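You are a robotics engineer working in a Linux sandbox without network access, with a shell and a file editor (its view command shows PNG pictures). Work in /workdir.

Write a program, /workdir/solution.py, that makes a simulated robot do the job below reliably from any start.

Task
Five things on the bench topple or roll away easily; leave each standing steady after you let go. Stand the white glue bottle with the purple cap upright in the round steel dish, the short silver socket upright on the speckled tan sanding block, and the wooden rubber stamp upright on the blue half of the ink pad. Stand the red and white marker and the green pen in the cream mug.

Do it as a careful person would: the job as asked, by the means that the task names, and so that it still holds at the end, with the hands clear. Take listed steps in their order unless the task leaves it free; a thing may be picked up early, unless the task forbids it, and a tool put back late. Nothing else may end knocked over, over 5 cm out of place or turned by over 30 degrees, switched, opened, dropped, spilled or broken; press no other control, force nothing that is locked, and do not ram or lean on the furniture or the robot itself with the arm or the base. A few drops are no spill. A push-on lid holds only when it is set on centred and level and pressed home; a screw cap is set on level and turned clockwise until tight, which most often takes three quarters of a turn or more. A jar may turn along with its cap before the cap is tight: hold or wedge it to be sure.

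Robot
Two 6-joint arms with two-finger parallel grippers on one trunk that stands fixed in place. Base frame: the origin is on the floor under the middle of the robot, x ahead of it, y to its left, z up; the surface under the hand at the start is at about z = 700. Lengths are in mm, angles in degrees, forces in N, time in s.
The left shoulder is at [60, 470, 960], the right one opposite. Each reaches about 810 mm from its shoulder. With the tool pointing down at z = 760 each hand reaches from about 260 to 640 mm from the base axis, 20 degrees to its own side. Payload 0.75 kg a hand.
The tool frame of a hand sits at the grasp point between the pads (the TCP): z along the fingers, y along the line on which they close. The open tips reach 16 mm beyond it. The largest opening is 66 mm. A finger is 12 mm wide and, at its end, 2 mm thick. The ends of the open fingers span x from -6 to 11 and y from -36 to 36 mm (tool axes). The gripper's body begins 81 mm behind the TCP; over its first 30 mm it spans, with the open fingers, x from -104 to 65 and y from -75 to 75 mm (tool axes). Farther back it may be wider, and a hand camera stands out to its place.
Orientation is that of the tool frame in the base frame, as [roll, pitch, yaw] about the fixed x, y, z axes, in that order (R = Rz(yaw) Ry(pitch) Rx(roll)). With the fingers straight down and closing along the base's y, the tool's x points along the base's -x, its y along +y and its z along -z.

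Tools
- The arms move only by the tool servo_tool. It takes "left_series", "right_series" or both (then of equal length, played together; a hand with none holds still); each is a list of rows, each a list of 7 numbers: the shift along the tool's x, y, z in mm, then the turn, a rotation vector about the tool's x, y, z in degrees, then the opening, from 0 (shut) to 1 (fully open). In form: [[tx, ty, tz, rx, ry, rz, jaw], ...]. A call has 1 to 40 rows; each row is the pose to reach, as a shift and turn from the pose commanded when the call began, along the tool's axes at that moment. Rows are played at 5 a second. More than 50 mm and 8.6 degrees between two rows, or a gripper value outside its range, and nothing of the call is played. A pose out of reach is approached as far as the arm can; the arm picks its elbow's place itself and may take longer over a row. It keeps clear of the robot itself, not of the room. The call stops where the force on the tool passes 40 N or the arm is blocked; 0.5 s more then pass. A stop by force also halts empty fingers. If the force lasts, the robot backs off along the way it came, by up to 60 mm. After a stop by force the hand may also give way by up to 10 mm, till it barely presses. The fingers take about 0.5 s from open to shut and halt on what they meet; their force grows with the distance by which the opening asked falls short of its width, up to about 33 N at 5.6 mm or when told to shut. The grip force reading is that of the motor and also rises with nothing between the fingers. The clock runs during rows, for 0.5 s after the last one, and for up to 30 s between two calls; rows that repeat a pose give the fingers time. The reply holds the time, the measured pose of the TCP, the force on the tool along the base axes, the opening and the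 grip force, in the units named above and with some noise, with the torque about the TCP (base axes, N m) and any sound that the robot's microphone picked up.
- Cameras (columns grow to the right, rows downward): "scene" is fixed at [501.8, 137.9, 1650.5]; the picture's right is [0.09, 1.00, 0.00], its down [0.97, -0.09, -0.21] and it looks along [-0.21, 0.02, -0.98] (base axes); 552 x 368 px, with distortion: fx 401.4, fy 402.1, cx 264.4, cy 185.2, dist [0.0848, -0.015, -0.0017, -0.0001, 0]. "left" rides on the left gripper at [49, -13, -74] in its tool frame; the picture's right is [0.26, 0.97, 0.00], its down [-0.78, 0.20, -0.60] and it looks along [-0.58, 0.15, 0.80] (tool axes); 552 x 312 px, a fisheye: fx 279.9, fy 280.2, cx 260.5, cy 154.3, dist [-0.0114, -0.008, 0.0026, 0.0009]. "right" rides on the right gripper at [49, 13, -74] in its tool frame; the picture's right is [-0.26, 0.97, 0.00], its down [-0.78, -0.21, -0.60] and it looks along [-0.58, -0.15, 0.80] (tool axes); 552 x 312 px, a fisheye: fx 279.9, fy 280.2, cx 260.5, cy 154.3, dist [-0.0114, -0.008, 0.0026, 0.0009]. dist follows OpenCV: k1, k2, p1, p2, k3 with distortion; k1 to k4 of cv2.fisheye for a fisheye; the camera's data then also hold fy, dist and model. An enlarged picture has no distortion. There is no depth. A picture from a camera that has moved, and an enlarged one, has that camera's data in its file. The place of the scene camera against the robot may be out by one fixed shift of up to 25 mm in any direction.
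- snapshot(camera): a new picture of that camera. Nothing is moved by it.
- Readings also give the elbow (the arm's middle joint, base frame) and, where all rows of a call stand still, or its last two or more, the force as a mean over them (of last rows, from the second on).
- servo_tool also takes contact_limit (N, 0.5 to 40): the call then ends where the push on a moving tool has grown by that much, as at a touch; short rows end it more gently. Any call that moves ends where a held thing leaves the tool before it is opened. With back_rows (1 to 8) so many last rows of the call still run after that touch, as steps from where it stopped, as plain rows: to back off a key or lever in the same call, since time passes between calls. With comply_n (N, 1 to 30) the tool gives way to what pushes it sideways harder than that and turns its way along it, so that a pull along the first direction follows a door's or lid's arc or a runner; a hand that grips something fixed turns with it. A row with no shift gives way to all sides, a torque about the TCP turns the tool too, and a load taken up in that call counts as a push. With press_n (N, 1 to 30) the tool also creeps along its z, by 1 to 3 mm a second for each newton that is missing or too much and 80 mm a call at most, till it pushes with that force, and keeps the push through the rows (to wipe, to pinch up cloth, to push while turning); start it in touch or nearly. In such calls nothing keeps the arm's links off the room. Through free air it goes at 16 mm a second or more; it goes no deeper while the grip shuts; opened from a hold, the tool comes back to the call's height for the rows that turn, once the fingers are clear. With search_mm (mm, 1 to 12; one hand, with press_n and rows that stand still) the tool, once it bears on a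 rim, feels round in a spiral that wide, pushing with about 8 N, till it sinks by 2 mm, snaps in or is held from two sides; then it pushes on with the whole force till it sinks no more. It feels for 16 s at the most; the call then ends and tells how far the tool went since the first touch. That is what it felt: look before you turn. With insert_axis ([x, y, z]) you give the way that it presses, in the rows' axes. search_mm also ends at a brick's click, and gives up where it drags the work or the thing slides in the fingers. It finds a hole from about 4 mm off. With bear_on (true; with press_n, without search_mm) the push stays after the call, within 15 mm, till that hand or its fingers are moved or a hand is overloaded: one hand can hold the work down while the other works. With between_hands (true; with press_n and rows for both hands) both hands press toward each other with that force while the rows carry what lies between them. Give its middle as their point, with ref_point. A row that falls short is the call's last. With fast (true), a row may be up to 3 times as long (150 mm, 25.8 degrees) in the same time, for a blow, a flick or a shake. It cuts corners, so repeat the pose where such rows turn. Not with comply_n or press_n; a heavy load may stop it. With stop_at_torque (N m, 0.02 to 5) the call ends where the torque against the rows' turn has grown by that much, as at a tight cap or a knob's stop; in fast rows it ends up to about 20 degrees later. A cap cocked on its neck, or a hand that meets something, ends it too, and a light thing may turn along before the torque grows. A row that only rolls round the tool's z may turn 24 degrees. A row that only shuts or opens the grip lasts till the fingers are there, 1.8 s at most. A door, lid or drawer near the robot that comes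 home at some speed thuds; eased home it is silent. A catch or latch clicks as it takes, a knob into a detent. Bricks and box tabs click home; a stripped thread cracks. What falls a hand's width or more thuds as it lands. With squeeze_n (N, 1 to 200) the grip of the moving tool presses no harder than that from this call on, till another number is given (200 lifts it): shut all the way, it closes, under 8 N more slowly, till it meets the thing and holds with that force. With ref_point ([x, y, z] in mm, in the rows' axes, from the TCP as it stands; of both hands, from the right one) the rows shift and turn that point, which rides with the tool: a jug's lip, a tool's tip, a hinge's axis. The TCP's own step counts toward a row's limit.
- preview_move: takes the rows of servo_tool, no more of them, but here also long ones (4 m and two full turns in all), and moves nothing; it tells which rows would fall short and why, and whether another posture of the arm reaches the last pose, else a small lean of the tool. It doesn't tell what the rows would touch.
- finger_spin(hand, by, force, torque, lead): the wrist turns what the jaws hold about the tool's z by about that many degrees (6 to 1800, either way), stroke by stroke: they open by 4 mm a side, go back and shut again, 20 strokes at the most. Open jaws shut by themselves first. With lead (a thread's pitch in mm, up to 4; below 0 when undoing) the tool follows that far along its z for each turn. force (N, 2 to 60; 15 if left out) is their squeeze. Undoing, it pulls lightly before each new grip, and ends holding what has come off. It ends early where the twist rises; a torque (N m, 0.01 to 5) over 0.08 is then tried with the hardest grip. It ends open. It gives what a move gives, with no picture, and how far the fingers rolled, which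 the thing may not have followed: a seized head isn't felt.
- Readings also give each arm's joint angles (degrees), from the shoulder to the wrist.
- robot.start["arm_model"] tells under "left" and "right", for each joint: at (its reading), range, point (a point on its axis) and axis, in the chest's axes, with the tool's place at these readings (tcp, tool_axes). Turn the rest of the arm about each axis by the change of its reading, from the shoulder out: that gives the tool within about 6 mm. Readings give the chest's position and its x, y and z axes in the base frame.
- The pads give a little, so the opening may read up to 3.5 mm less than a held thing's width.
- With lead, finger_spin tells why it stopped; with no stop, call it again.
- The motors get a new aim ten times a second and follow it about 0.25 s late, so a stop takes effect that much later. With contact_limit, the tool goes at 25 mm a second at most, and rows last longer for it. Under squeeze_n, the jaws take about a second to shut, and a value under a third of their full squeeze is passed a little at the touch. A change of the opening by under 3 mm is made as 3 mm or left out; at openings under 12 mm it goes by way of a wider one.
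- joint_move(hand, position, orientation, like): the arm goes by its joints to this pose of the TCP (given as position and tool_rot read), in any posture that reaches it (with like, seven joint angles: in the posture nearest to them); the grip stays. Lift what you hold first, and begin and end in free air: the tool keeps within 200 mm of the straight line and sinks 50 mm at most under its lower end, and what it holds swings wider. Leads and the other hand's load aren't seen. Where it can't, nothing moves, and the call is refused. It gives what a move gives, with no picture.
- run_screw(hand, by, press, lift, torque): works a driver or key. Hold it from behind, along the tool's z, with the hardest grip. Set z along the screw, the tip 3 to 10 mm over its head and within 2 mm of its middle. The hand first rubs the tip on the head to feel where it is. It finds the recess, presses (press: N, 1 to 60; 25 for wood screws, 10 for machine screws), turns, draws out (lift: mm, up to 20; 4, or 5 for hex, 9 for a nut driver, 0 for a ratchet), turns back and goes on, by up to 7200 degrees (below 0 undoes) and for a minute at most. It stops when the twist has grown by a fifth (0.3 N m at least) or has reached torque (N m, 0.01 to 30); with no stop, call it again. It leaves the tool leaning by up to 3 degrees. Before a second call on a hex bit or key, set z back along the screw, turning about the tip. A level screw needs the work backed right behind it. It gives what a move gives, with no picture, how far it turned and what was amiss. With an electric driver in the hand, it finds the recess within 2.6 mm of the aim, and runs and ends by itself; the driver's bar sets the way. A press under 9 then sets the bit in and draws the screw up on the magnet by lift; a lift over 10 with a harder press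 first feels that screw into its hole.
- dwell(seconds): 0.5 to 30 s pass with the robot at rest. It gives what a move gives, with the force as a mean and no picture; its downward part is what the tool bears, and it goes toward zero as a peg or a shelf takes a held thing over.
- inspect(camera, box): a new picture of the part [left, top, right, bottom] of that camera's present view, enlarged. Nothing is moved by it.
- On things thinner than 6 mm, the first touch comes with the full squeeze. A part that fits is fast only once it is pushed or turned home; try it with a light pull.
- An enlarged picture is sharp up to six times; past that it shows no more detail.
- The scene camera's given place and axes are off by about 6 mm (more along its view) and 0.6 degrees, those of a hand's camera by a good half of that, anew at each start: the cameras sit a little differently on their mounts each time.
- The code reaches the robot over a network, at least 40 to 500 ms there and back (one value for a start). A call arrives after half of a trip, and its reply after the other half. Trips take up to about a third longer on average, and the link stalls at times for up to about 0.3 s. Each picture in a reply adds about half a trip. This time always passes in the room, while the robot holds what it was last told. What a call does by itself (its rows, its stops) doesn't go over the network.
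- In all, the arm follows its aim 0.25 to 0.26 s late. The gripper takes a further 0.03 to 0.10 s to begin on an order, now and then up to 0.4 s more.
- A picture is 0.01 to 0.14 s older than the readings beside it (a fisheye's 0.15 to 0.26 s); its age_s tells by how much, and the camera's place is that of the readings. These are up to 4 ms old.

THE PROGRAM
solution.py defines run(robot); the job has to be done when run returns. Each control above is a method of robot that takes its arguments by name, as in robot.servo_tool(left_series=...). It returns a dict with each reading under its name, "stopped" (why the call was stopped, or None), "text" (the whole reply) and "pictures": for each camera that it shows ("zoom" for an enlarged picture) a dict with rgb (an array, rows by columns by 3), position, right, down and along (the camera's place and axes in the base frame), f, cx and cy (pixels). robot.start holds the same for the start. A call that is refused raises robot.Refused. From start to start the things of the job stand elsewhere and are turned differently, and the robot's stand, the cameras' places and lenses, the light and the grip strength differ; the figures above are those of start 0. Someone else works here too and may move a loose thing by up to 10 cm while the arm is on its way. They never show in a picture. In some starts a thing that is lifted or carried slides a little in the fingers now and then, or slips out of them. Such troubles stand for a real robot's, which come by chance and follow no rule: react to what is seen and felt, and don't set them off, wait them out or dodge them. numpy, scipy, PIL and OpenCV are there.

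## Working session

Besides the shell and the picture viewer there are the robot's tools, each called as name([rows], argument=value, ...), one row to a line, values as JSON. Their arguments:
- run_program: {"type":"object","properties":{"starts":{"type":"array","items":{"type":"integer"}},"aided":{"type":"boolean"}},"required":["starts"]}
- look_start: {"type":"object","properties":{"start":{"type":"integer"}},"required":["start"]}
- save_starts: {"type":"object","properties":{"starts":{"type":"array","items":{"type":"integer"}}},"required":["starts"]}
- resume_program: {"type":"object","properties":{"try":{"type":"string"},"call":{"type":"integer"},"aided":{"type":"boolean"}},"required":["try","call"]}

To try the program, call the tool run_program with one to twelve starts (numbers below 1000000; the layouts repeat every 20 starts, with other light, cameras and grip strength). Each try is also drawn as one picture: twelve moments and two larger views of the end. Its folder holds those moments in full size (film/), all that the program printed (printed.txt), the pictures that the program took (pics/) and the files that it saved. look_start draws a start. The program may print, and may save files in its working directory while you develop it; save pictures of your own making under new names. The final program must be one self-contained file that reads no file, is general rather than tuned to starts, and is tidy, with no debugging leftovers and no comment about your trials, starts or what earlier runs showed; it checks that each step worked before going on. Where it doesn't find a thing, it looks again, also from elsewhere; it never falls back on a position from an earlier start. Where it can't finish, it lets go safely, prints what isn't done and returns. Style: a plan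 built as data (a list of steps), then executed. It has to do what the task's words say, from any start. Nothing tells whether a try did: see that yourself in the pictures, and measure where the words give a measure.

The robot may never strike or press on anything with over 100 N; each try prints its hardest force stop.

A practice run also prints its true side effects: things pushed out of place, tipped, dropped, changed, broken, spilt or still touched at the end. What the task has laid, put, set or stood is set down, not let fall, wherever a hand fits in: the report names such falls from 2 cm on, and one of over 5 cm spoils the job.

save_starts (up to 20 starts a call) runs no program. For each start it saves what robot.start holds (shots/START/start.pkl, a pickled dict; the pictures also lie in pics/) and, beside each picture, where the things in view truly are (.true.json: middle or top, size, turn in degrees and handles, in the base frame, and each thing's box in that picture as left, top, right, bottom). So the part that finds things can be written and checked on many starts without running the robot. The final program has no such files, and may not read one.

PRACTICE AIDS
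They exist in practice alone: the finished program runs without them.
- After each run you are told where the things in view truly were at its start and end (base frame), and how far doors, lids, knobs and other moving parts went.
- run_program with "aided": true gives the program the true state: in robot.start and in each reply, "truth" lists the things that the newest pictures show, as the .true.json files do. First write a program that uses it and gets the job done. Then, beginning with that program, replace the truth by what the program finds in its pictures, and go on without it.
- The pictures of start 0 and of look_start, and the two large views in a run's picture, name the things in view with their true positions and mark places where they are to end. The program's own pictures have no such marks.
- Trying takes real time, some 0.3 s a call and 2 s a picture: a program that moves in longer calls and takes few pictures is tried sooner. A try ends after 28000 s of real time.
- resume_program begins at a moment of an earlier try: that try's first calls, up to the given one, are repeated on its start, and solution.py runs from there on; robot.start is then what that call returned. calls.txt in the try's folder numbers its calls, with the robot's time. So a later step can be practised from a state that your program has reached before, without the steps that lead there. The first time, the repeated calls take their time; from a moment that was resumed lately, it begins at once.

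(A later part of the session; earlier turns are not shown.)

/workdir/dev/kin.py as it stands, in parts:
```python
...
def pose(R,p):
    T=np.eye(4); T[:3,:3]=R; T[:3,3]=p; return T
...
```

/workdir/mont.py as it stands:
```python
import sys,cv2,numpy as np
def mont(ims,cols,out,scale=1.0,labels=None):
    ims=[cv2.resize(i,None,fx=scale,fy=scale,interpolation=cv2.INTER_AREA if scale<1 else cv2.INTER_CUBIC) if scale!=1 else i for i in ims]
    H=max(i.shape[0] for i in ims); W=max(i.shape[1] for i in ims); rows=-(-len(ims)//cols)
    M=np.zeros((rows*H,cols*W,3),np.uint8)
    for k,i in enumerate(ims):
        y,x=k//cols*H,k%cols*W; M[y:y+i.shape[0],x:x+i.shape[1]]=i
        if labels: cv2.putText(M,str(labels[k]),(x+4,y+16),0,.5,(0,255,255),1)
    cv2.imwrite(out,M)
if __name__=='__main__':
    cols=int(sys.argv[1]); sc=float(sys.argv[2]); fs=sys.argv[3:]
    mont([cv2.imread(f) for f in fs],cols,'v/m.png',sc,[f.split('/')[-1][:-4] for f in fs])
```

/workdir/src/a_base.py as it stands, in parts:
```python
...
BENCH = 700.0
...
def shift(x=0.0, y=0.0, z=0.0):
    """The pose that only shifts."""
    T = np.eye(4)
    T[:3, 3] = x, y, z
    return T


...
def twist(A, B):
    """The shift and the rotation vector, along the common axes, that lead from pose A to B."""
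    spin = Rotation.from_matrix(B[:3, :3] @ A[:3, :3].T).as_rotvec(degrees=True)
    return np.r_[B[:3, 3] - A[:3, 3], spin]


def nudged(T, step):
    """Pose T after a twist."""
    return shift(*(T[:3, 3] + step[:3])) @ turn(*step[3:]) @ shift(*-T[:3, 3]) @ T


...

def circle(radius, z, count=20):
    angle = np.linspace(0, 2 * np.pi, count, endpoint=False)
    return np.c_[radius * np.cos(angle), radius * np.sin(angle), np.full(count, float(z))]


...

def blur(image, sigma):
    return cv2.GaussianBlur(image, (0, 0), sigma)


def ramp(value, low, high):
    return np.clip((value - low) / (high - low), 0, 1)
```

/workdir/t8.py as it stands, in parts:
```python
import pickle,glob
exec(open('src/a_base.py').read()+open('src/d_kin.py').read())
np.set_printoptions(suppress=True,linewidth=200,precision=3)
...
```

```bash
cd /workdir && cat > t10.py <<'E'
import pickle,sys; sys.path.insert(0,'dev')
from reg import *; from mont import mont
ims=[];lab=[]
for s in (1,4,7,10,13,17):
    L=pickle.load(open(f'runs/005_start{s}/log.pkl','rb'))
    for i,(c,k,o) in enumerate(L):
        if c=='snapshot' and k.get('thing'):
            print(s,i,k['thing'],end=' | ')
            if s in (4,10): ims.append(L[i+1][2]['pictures']['zoom']['rgb'][:,:,::-1]); lab.append(f"{s} {k['thing']}")
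mont(ims,5,'v/m.png',0.65,lab)
E
python3 t10.py
```

```text
1 16 19 mm socket | 1 21 rubber stamp | 1 26 marker pen | 1 31 pen | 1 36 mug | 1 41 sanding block | 1 49 glue bottle | 4 16 19 mm socket | 4 21 rubber stamp | 4 26 pen | 4 31 mug | 4 36 sanding block | 4 44 glue bottle | 4 49 marker pen | 7 16 rubber stamp | 7 24 glue bottle | 7 29 19 mm socket | 7 34 marker pen | 7 39 pen | 7 44 mug | 7 49 sanding block | 10 16 rubber stamp | 10 24 glue bottle | 10 29 19 mm socket | 10 34 marker pen | 10 39 pen | 10 44 mug | 10 49 sanding block | 13 16 19 mm socket | 13 21 rubber stamp | 13 26 marker pen | 13 31 pen | 13 36 mug | 13 41 sanding block | 13 49 glue bottle | 17 16 glue bottle | 17 21 19 mm socket | 17 26 rubber stamp | 17 31 marker pen | 17 36 pen | 17 41 mug | 17 46 sanding block | 
```

View /workdir/v/m.png

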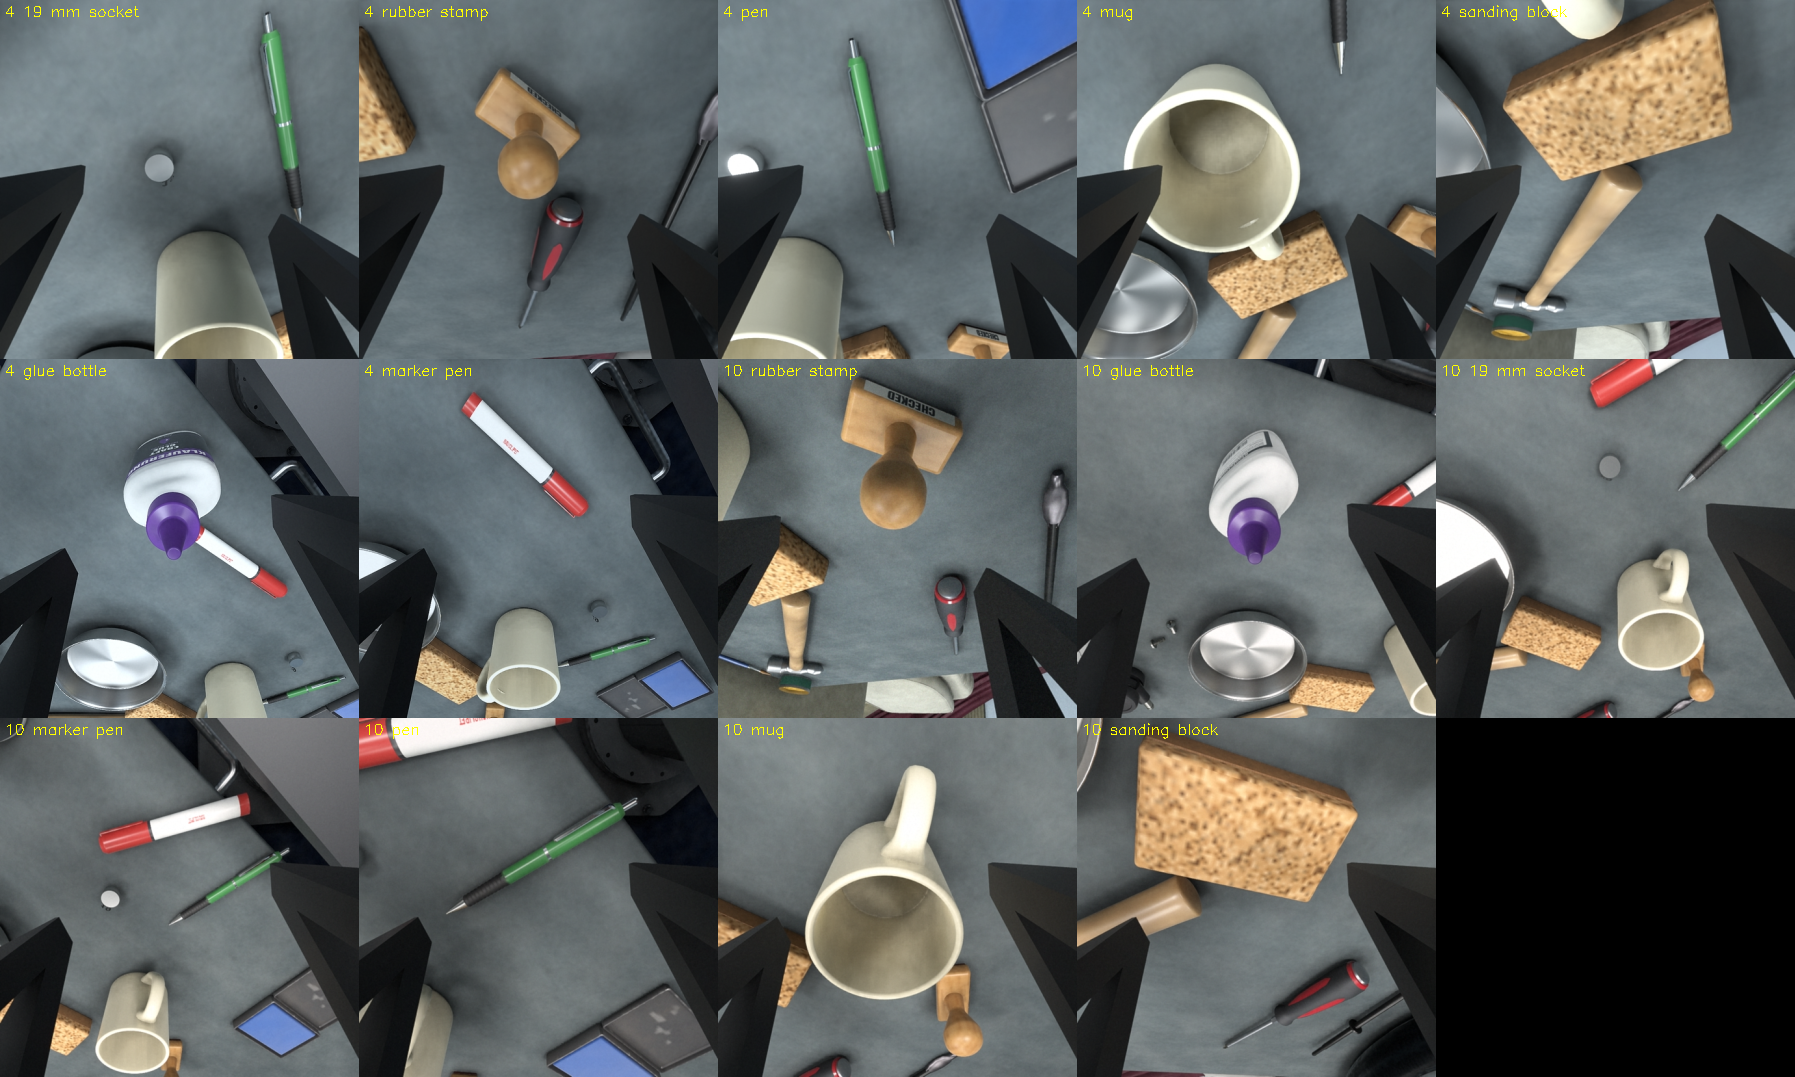

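```bash
cd /workdir && python3 - <<'E'
s=open('src/a_base.py').read()
a=s.index('def circle('); b=s.index('def blur(')
s=s[:a]+'''def spaced(low, high, spacing):
    return np.linspace(low, high, int(np.ceil(abs(high - low) / spacing)) + 1)


def grid(xs, ys, zs):
    return np.stack(np.meshgrid(xs, ys, zs, indexing="ij"), -1).reshape(-1, 3).astype(float)


def circle(radius, z, count):
    angle = np.linspace(0, 2 * np.pi, count, endpoint=False)
    return np.c_[radius * np.cos(angle), radius * np.sin(angle), np.full(count, float(z))]


def lathed(*profile):
    """Points all over the round body with these (radius, z) corners."""
    rings = [np.linspace(a, b, int(np.hypot(*np.subtract(a, b)) / 8) + 2) for a, b in zip(profile, profile[1:])]
    return np.vstack([circle(radius, z, max(12, int(radius))) for radius, z in np.unique(np.vstack(rings), axis=0)])


def brick(xs, ys, zs, spacing=8.0):
    """Points all over the box with these (low, high) sides."""
    points = grid(*(spaced(*side, spacing) for side in (xs, ys, zs)))
    return points[((points == points.min(0)) | (points == points.max(0))).any(1)]


'''+s[b:]
open('src/a_base.py','w').write(s)
E
cat > src/c1_view.py <<'E'
# ---------------------------------------------------------------------------------- pictures

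# colour: hue, its tolerance, and the saturations between which it fades in, against the bench
COLOURS = {
    "purple": (57, 24, 0.15, 0.40),
    "red": (-3, 24, 0.20, 0.55),
    "green": (-133, 32, 0.12, 0.35),
    "blue": (122, 20, 0.25, 0.55),
    "wood": (-54, 24, 0.14, 0.30),
    "cream": (-64, 32, 0.04, 0.11),
}


def camera_pose(picture):
    left, _, right = np.linalg.svd(np.array([picture["right"], picture["down"], picture["along"]], float).T)
    T = shift(*picture["position"])
    T[:3, :3] = left @ right
    return T


def tint_of(rgb):
    """Log red and log blue over green."""
    level = np.log(rgb.astype(np.float32) + 10)
    return level[..., ::2] - level[..., 1:2]


def bench_tone(rgb):
    """The tint and the grey level of the bench top, which fills much of this picture."""
    tint, grey = tint_of(rgb), rgb.mean(2)
    plain = (grey > 60) & (grey < 225) & (np.abs(tint + [0.06, 0]).max(2) < 0.16)
    return np.median(tint[plain], axis=0), np.median(grey[plain])


class View:
    """A picture without distortion, its camera's pose, and the pixels that the robot leaves open."""

    def __init__(self, rgb, pose, f, centre):
        self.rgb, self.pose, self.f, self.centre = rgb, pose, f, np.array(centre, float)
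        self.open = (blur(rgb.max(2), 1.5) > 0).astype(np.uint8)
        self.shades = {}

    def project(self, points):
        local = (points - self.pose[:3, 3]) @ self.pose[:3, :3]
        return local[..., :2] / np.maximum(local[..., 2:], 3.0) * self.f + self.centre

    def depth(self, points):
        return (points - self.pose[:3, 3]) @ self.pose[:3, 2]

    def rays(self, pixels):
        """The directions in which pixels look, each one unit deep."""
        flat = (pixels - self.centre) / self.f
        return flat @ self.pose[:3, :2].T + self.pose[:3, 2]

    def on_level(self, pixels, z):
        rays = self.rays(pixels)
        return self.pose[:3, 3] + rays * (z - self.pose[2, 3]) / np.minimum(rays[..., 2:], -0.02)

    def paint(self, mask, points, value, margin=0.0):
        """Fill the outline of a convex body, grown by a margin, in a mask of this picture."""
        depth = self.depth(points)
        if depth.max() > 3.0:
            hull = cv2.convexHull(np.clip(self.project(points[depth > 3.0]), -4000, 4000).round().astype(np.int32))
            cv2.fillConvexPoly(mask, hull, value)
            if margin:
                cv2.polylines(mask, [hull], True, value, int(2 * margin * self.f / max(depth.mean(), 40)) + 1)

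    def from_above(self, image, low, size, z):
        """An image of this view redrawn on a level, one pixel a millimetre, rows along x."""
        points = grid(low[0] + np.arange(size[0]), low[1] + np.arange(size[1]), [z]).reshape(*size, 3)
        pixels = self.project(points).astype(np.float32)
        return cv2.remap(image, pixels, None, cv2.INTER_LINEAR)

    def shade(self, colour):
        """How well each pixel matches a colour, from 0 to 1."""
        if not self.shades:
            soft = blur(self.rgb.astype(np.float32), 0.8)
            bench_tint, bench_grey = bench_tone(self.rgb)
            red, blue = np.moveaxis(tint_of(soft) - bench_tint, 2, 0)
            hue, saturation = np.degrees(np.arctan2(blue, red)), np.hypot(red, blue)
            for name, (middle, tolerance, faint, full) in COLOURS.items():
                off = np.abs((hue - middle + 180) % 360 - 180)
                self.shades[name] = ramp(-off, -tolerance - 10, -tolerance + 6) * ramp(saturation, faint, full)
            self.shades["blue"] *= ramp(soft[..., 2] / bench_grey, 0.6, 0.9)
            self.shades["cream"] *= ramp(-saturation, -0.50, -0.36) * ramp(soft[..., 0] / bench_grey, 0.3, 0.5)
            self.shades["white"] = (ramp(soft.min(2), 1.1 * bench_grey, min(1.5 * bench_grey, 240))
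                                    * ramp(-saturation, -0.25, -0.12))
        return self.shades[colour]


def view_of(picture, pose):
    return View(picture["rgb"], pose, picture["f"], (picture["cx"], picture["cy"]))


def stitched(pictures, pose):
    """One view out of enlarged pictures that one camera took from one place."""
    f = np.median([picture["f"] for picture in pictures])
    corners = np.vstack([(np.array([(0, 0), p["rgb"].shape[1::-1]]) - (p["cx"], p["cy"])) * f / p["f"]
                         for p in pictures])
    centre, size = -corners.min(0), np.ptp(corners, axis=0).astype(int)
    total = np.zeros((size[1], size[0], 4), np.float32)
    for p in pictures:
        scale = f / p["f"]
        warp = np.c_[scale * np.eye(2), centre - scale * np.array([p["cx"], p["cy"]])]
        tile = np.dstack([p["rgb"], np.ones(p["rgb"].shape[:2])]).astype(np.float32)
        total += cv2.warpAffine(tile, warp, tuple(size))
    rgb = total[..., :3] / np.maximum(total[..., 3:], 1e-3)
    return View(rgb.round().clip(0, 255).astype(np.uint8), pose, f, centre)


class BenchMap:
    """The grain of the bench top, by which a hand's camera tells where it is."""

    LOW, SIZE = np.array([120, -750]), np.array([800, 1500])

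    def __init__(self):
        self.total = np.zeros(self.SIZE, np.float32)
        self.weight = np.zeros(self.SIZE, np.float32)

    @staticmethod
    def grain(view, bare, low, size):
        """The fine mottle of the bare bench from above, at an even contrast, and where it is seen."""
        sigma = 0.4 * view.f / (view.pose[2, 3] - BENCH + 40)
        level = np.log(view.from_above(blur(view.rgb.astype(np.float32), sigma), low, size, BENCH) + 6)
        grey = level.mean(2)
        soft = blur(grey, 1.2)
        slope = np.hypot(cv2.Sobel(soft, -1, 1, 0), cv2.Sobel(soft, -1, 0, 1)) / 8
        seen = ((view.from_above(bare, low, size, BENCH) > 0) & (slope < 0.022) & (soft > np.log(50))
                & (soft < np.log(240)) & (np.abs(blur(level - grey[..., None], 1.5)).max(2) < 0.16))
        seen = cv2.erode(seen.astype(np.float32), np.ones((5, 5)))

        def mean(image, sigma):
            return blur(image * seen, sigma) / (blur(seen, sigma) + 1e-4)

        mottle = mean(grey, 1.0) - mean(grey, 4.0)
        mottle -= mean(mottle, 4.0)
        return np.clip(mottle / (np.sqrt(mean(mottle ** 2, 8.0)) + 0.0005), -2.5, 2.5) * seen, seen

    def add(self, view, bare):
        mottle, seen = self.grain(view, bare, self.LOW, self.SIZE)
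        self.total += mottle
        self.weight += seen

    def matches(self, view, bare, reach, size):
        """Patches of the bench: where the view puts them, where the map has them, and how alike they are."""
        pixels = np.argwhere(bare[::12, ::12])[:, ::-1] * 12.0
        pixels = pixels[view.rays(pixels)[:, 2] < -0.28 * np.linalg.norm(view.rays(pixels), axis=1)]
        if len(pixels) < 30:
            return np.zeros((0, 5))
        ground = view.on_level(pixels, BENCH)[:, :2]
        low, high = (np.clip(np.percentile(ground, share, axis=0) + pad, self.LOW, self.LOW + self.SIZE).astype(int)
                     for share, pad in ((2, -10), (98, 10)))
        if (high - low).min() <= size:
            return np.zeros((0, 5))
        mottle, seen = self.grain(view, bare, low, high - low)
        stride = int(max(size / 3, np.sqrt(seen.sum() / 90)))
        found = []
        for i in range(0, len(seen) - size, stride):
            for j in range(0, seen.shape[1] - size, stride):
                patch = np.s_[i:i + size, j:j + size]
                corner = low + (i, j) - self.LOW
                first, last = np.maximum(corner - reach, 0), corner + size + reach
                window = np.s_[first[0]:last[0], first[1]:last[1]]
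                weight = self.weight[window]
                if seen[patch].mean() < 0.45 or weight.max() == 0:
                    continue
                shared = cv2.matchTemplate(np.minimum(weight, 1), seen[patch], cv2.TM_CCORR).clip(0.3 * size ** 2)
                alike = cv2.matchTemplate(self.total[window] / np.maximum(weight, 1), mottle[patch], cv2.TM_CCORR)
                place, height = peak(alike / np.sqrt(shared))
                if place is not None:
                    middle = np.argwhere(seen[patch]).mean(0)
                    quality = height / np.sqrt(shared[tuple(place.round().astype(int))])
                    found.append([*(low + (i, j) + middle), *(self.LOW + first + place + middle), quality])
        found = np.reshape(found, (-1, 5))
        return found[found[:, 4] > 0.22]

    def register(self, view, bare, reach):
        """Move a view to where its grain matches the map; give that twist's covariance, or None."""
        guess, step = view.pose, np.zeros(6)
        for reach, size, tolerance in ((reach, 52, 5.0), (10, 40, 2.0), (5, 32, 1.0)):
            found = self.matches(view, bare, reach, size)
            if len(found) < 6:
                break
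            pixels = view.project(np.c_[found[:, :2], np.full(len(found), BENCH)])
            _, agree = cv2.estimateAffine2D(found[:, :2].copy(), found[:, 2:4].copy(),
                                            ransacReprojThreshold=1.5 * tolerance + 0.04 * reach)
            agree = agree[:, 0] > 0

            def misses(step):
                view.pose = nudged(guess, step)
                return view.on_level(pixels, BENCH)[:, :2] - found[:, 2:4]

            def residuals(step):
                weighted = misses(step)[agree] * found[agree, 4:] / (0.25 * tolerance)
                return np.r_[weighted.ravel(), step[:3] / 20, step[3:] / 4]

            for _ in range(3):
                fit = least_squares(residuals, step, loss="soft_l1")
                step = fit.x
                agree = np.linalg.norm(misses(step), axis=1) < 1.3 * tolerance
            if agree.sum() < 6:
                break
        else:
            if agree.mean() > 0.4:
                return 4 * np.linalg.inv(fit.jac.T @ fit.jac + 1e-4 * np.eye(6))
        view.pose = guess
        return None


def peak(surface):
    """The place of a surface's highest point, between its samples, and its height; None at an edge."""
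    i, j = np.unravel_index(surface.argmax(), surface.shape)
    if not (0 < i < len(surface) - 1 and 0 < j < surface.shape[1] - 1):
        return None, surface[i, j]
    before, after = surface[[i - 1, i], [j, j - 1]], surface[[i + 1, i], [j, j + 1]]
    return (i, j) + 0.5 * (after - before) / (2 * surface[i, j] - before - after + 1e-9), surface[i, j]


E
cat > dev/ld.py <<'E'
import pickle,glob,time,sys,os,numpy as np,cv2
sys.path.insert(0,'/workdir')
from mont import mont
np.set_printoptions(suppress=True,linewidth=200,precision=2)
exec(compile(''.join(open(f).read() for f in sorted(glob.glob('/workdir/src/*.py'))),'/workdir/v/all.py','exec'),globals())
open('/workdir/v/all.py','w').write(''.join(open(f).read() for f in sorted(glob.glob('/workdir/src/*.py'))))
NAMES={'glue bottle':'bottle','19 mm socket':'socket','rubber stamp':'stamp','marker pen':'marker','pen':'pen','mug':'mug','ink pad':'pad','sanding block':'block','screw dish':'dish'}
def truth(ts):
    D={}
    for t in ts:
        n=NAMES.get(t['name'])
        if not n or (n=='pad' and 'top' not in t): continue
        c=np.array(t.get('centre',t.get('top')),float); y=t['yaw']
        if n=='mug': c[:2]-=18.5*np.array([np.cos(np.radians(y)),np.sin(np.radians(y))])
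        D[n]=(c,y,t.get('tilt',0))
    return D
def read_pose(o,h):
    T=shift(*o[h+'_position']); T[:3,:3]=Rotation.from_euler('xyz',o[h+'_tool_rot'],degrees=True).as_matrix(); return T
E
cat > t11.py <<'E'
exec(open('dev/ld.py').read())
out={}
for s in (1,4,7,10,13,17):
    L=pickle.load(open(f'runs/005_start{s}/log.pkl','rb'))
    P=[o['pictures']['zoom'] for c,k,o in L[4:13]]
    t=time.time(); V=stitched(P,camera_pose(P[0])); M=BenchMap(); M.add(V,V.open); print(s,V.rgb.shape,round(time.time()-t,2))
    H=[]
    for i,(c,k,o) in enumerate(L):
        if c=='snapshot' and k.get('thing'):
            p=L[i+1][2]['pictures']['zoom']; v=view_of(p,camera_pose(p)); g=v.pose; t=time.time()
            C=M.register(v,v.open,70)
            print('  ',k['thing'][:8],None if C is None else (twist(g,v.pose).round(1),np.sqrt(np.diag(C))),round(time.time()-t,2)) if s in (1,17) or C is None else 0
            if C is not None: H.append((NAMES[k['thing']],p,v.pose,k['camera'],read_pose(L[i-1][2],k['camera']),truth(o['truth'])))
    out[s]=(P,truth(L[3][2]['truth']),H)
pickle.dump(out,open('v/data.pkl','wb'))
E
python3 t11.py
```

```text
1 (1100, 1623, 3) 0.63
   19 mm so (array([-16.7,  17.8,  -7.6,   1.2,  -1.5,  -3. ]), array([1.41, 0.76, 0.63, 0.21, 0.39, 0.08])) 0.35
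   rubber s (array([-19.4,  12.1,  -6.5,   1.8,  -0.9,  -3.1]), array([0.32, 0.46, 0.53, 0.09, 0.1 , 0.06])) 0.3
   marker p (array([-13.2,  18.7,  -9.9,   1. ,  -1.8,  -2.7]), array([0.59, 0.61, 0.61, 0.1 , 0.11, 0.05])) 0.39
   pen (array([-12. ,  17.1,  -5.9,   1.1,  -1.2,  -3.5]), array([0.41, 0.55, 0.51, 0.11, 0.11, 0.07])) 0.3
   mug (array([-17.2,  15.5,  -7.1,   1.5,  -1.3,  -3.1]), array([0.4 , 0.55, 0.51, 0.12, 0.1 , 0.05])) 0.31
   sanding  (array([-20.9,  12.8,  -7. ,   2. ,  -1.4,  -2.8]), array([0.51, 0.6 , 0.59, 0.08, 0.07, 0.09])) 0.29
   glue bot (array([-20.8,  30.8, -16.8,   2.7,  -1.1,  -3.1]), array([0.82, 0.49, 0.65, 0.08, 0.15, 0.05])) 0.38
4 (1101, 1640, 3) 0.73
7 (1102, 1640, 3) 0.62
10 (1101, 1639, 3) 0.57
13 (1101, 1639, 3) 0.54
17 (1099, 1622, 3) 0.5
   glue bot (array([10.9, 21.5, -6.1, -0.7, -0.7, -3.1]), array([0.43, 0.71, 0.59, 0.1 , 0.09, 0.06])) 0.33
   19 mm so (array([ 3.5, 22.3, -4.2, -0.4, -0.6, -3. ]), array([0.48, 0.57, 0.74, 0.14, 0.15, 0.06])) 0.25
   rubber s (array([ 1.5, 22.8, -0.7,  1.4,  0.9, -2.2]), array([1.3 , 0.99, 1.07, 0.19, 0.35, 0.2 ])) 0.21
   marker p (array([ 7.2, 20.7, -5. , -0.2, -0.7, -2.9]), array([0.65, 0.67, 0.62, 0.1 , 0.12, 0.06])) 0.38
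   pen (array([ 0.3, 18.7, -3.7,  0.3, -0.7, -2.8]), array([0.55, 0.41, 0.54, 0.1 , 0.14, 0.06])) 0.28
   mug (array([ 3. , 21.8, -4.4, -0.3, -0.7, -2.9]), array([0.36, 0.51, 0.48, 0.09, 0.09, 0.05])) 0.29
   sanding  (array([ 5. , 22.5, -2.4, -0.2,  0. , -2.8]), array([1.31, 1.34, 1.27, 0.24, 0.36, 0.2 ])) 0.2
```

```bash
cd /workdir && cat > t12.py <<'E'
exec(open('dev/ld.py').read())
D=pickle.load(open('v/data.pkl','rb'))
ims=[];lab=[]
for s,(P,T,H) in D.items():
    V=stitched(P,camera_pose(P[0]))
    if s in (1,10,17):
        im=V.from_above(V.rgb,np.array([180,-450]),np.array([520,950]),700.)
        ims.append(im[:,:,::-1]); lab.append(s)
        if s==10:
            c=np.dstack([V.shade('blue')+V.shade('purple')+V.shade('white')*.5+V.shade('cream')*.6,V.shade('green')+V.shade('white')*.5+V.shade('cream')*.6+V.shade('wood')*.5,V.shade('red')+V.shade('white')*.5+V.shade('purple')+V.shade('wood')])
            ims.append(V.from_above((c*255).clip(0,255).astype(np.uint8),np.array([180,-450]),np.array([520,950]),700.)); lab.append('c')
mont(ims,2,'v/m.png',1,lab)
E
python3 t12.py
```

```text
(no output)
```

View /workdir/v/m.png

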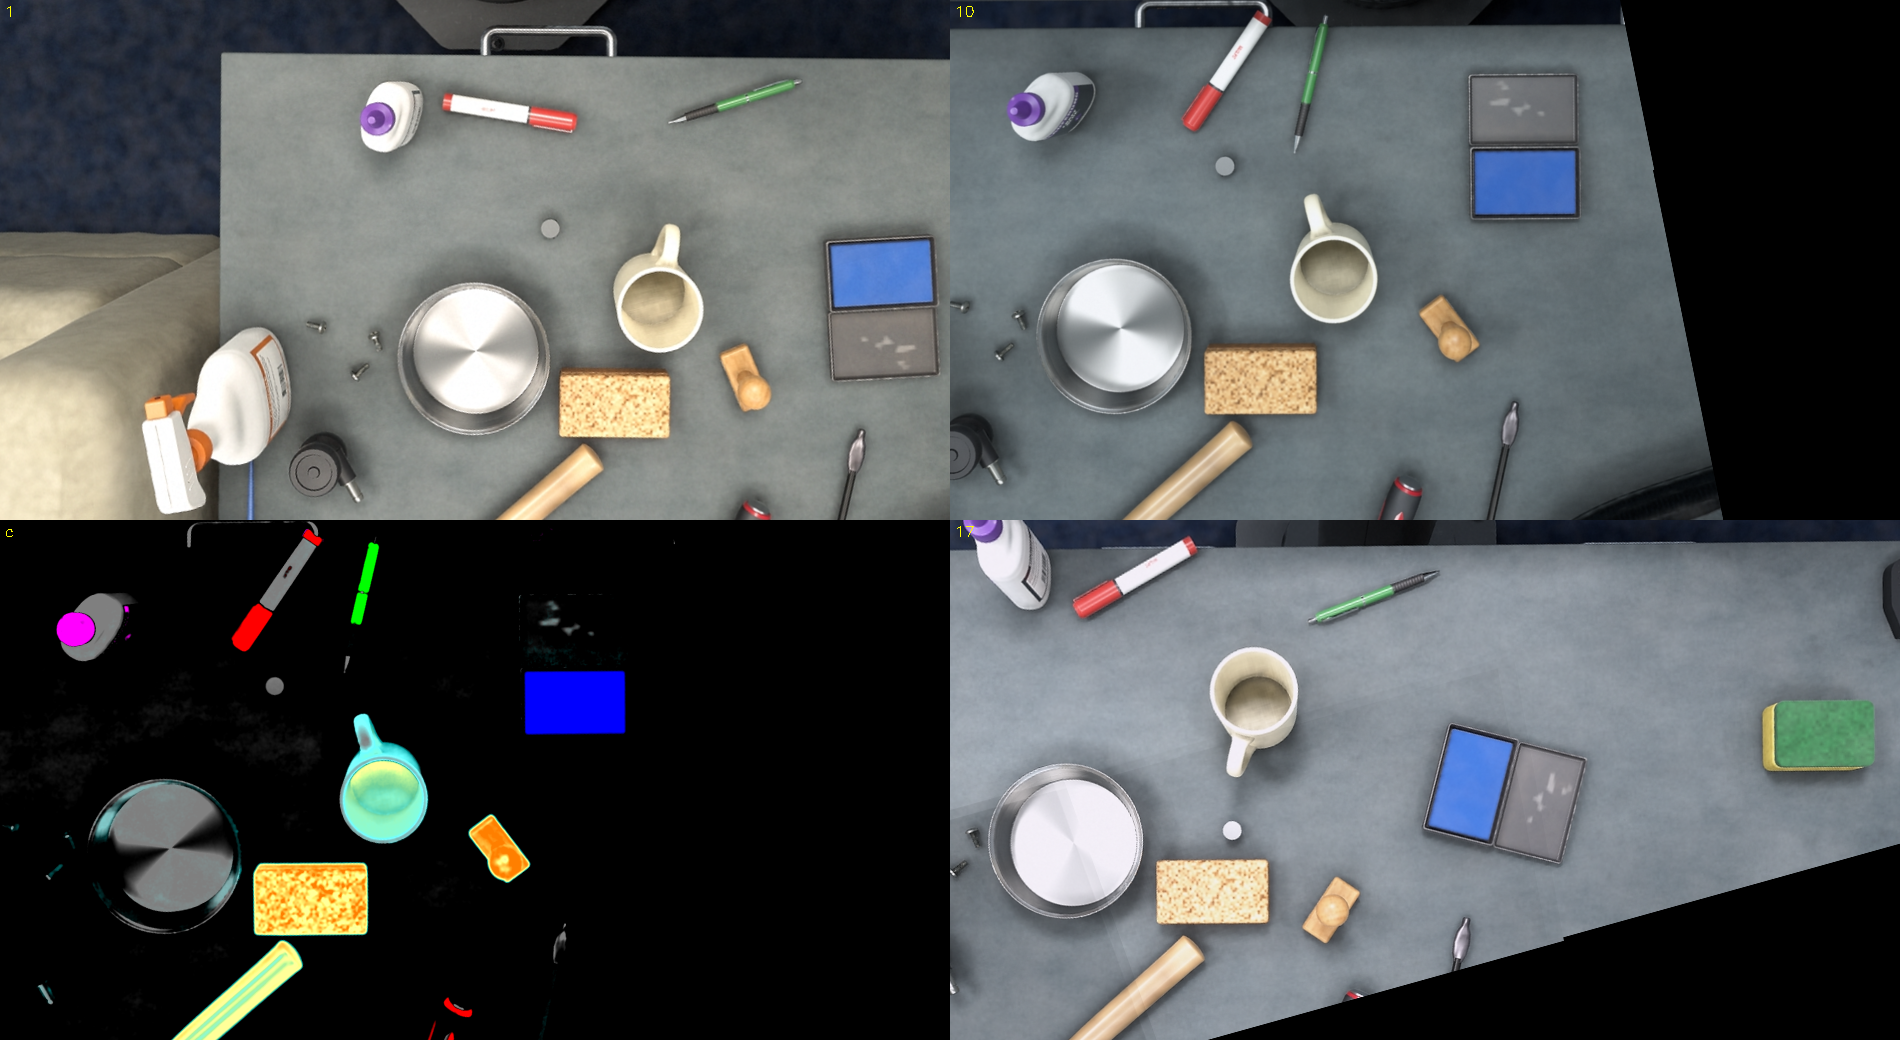

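```bash
cd /workdir && cat > t12.py <<'E'
exec(open('dev/ld.py').read())
D=pickle.load(open('v/data.pkl','rb'))
ims=[];lab=[]
def crop(v,c,half,n=220):
    u=v.project(c); k=n/(2*half*v.f/v.depth(c))
    return cv2.warpAffine(v.rgb,np.c_[k*np.eye(2),n/2-k*u],(n,n),flags=cv2.INTER_CUBIC)[:,:,::-1]
for s,(P,T,H) in D.items():
    V=stitched(P,camera_pose(P[0]))
    # rough map offset from pad
    sh=V.from_above(V.shade('blue'),np.array([180,-450]),np.array([520,1000]),714.); m=np.argwhere(sh>.5).mean(0)+[180,-450]; off=np.r_[m-T['pad'][0][:2],0]
    c=T['socket'][0]+off
    ims.append(crop(V,c,40)); lab.append(f'{s} scene')
    for n,p,pose,h,rp,tr in H:
        v=view_of(p,pose); u=v.project(c)
        if (u>30).all() and (u<520).all() and len(ims)<32: ims.append(crop(v,c,35)); lab.append(f'{s} {n}')
mont(ims,8,'v/m.png',1,lab)
E
python3 t12.py
```

```text
(no output)
```

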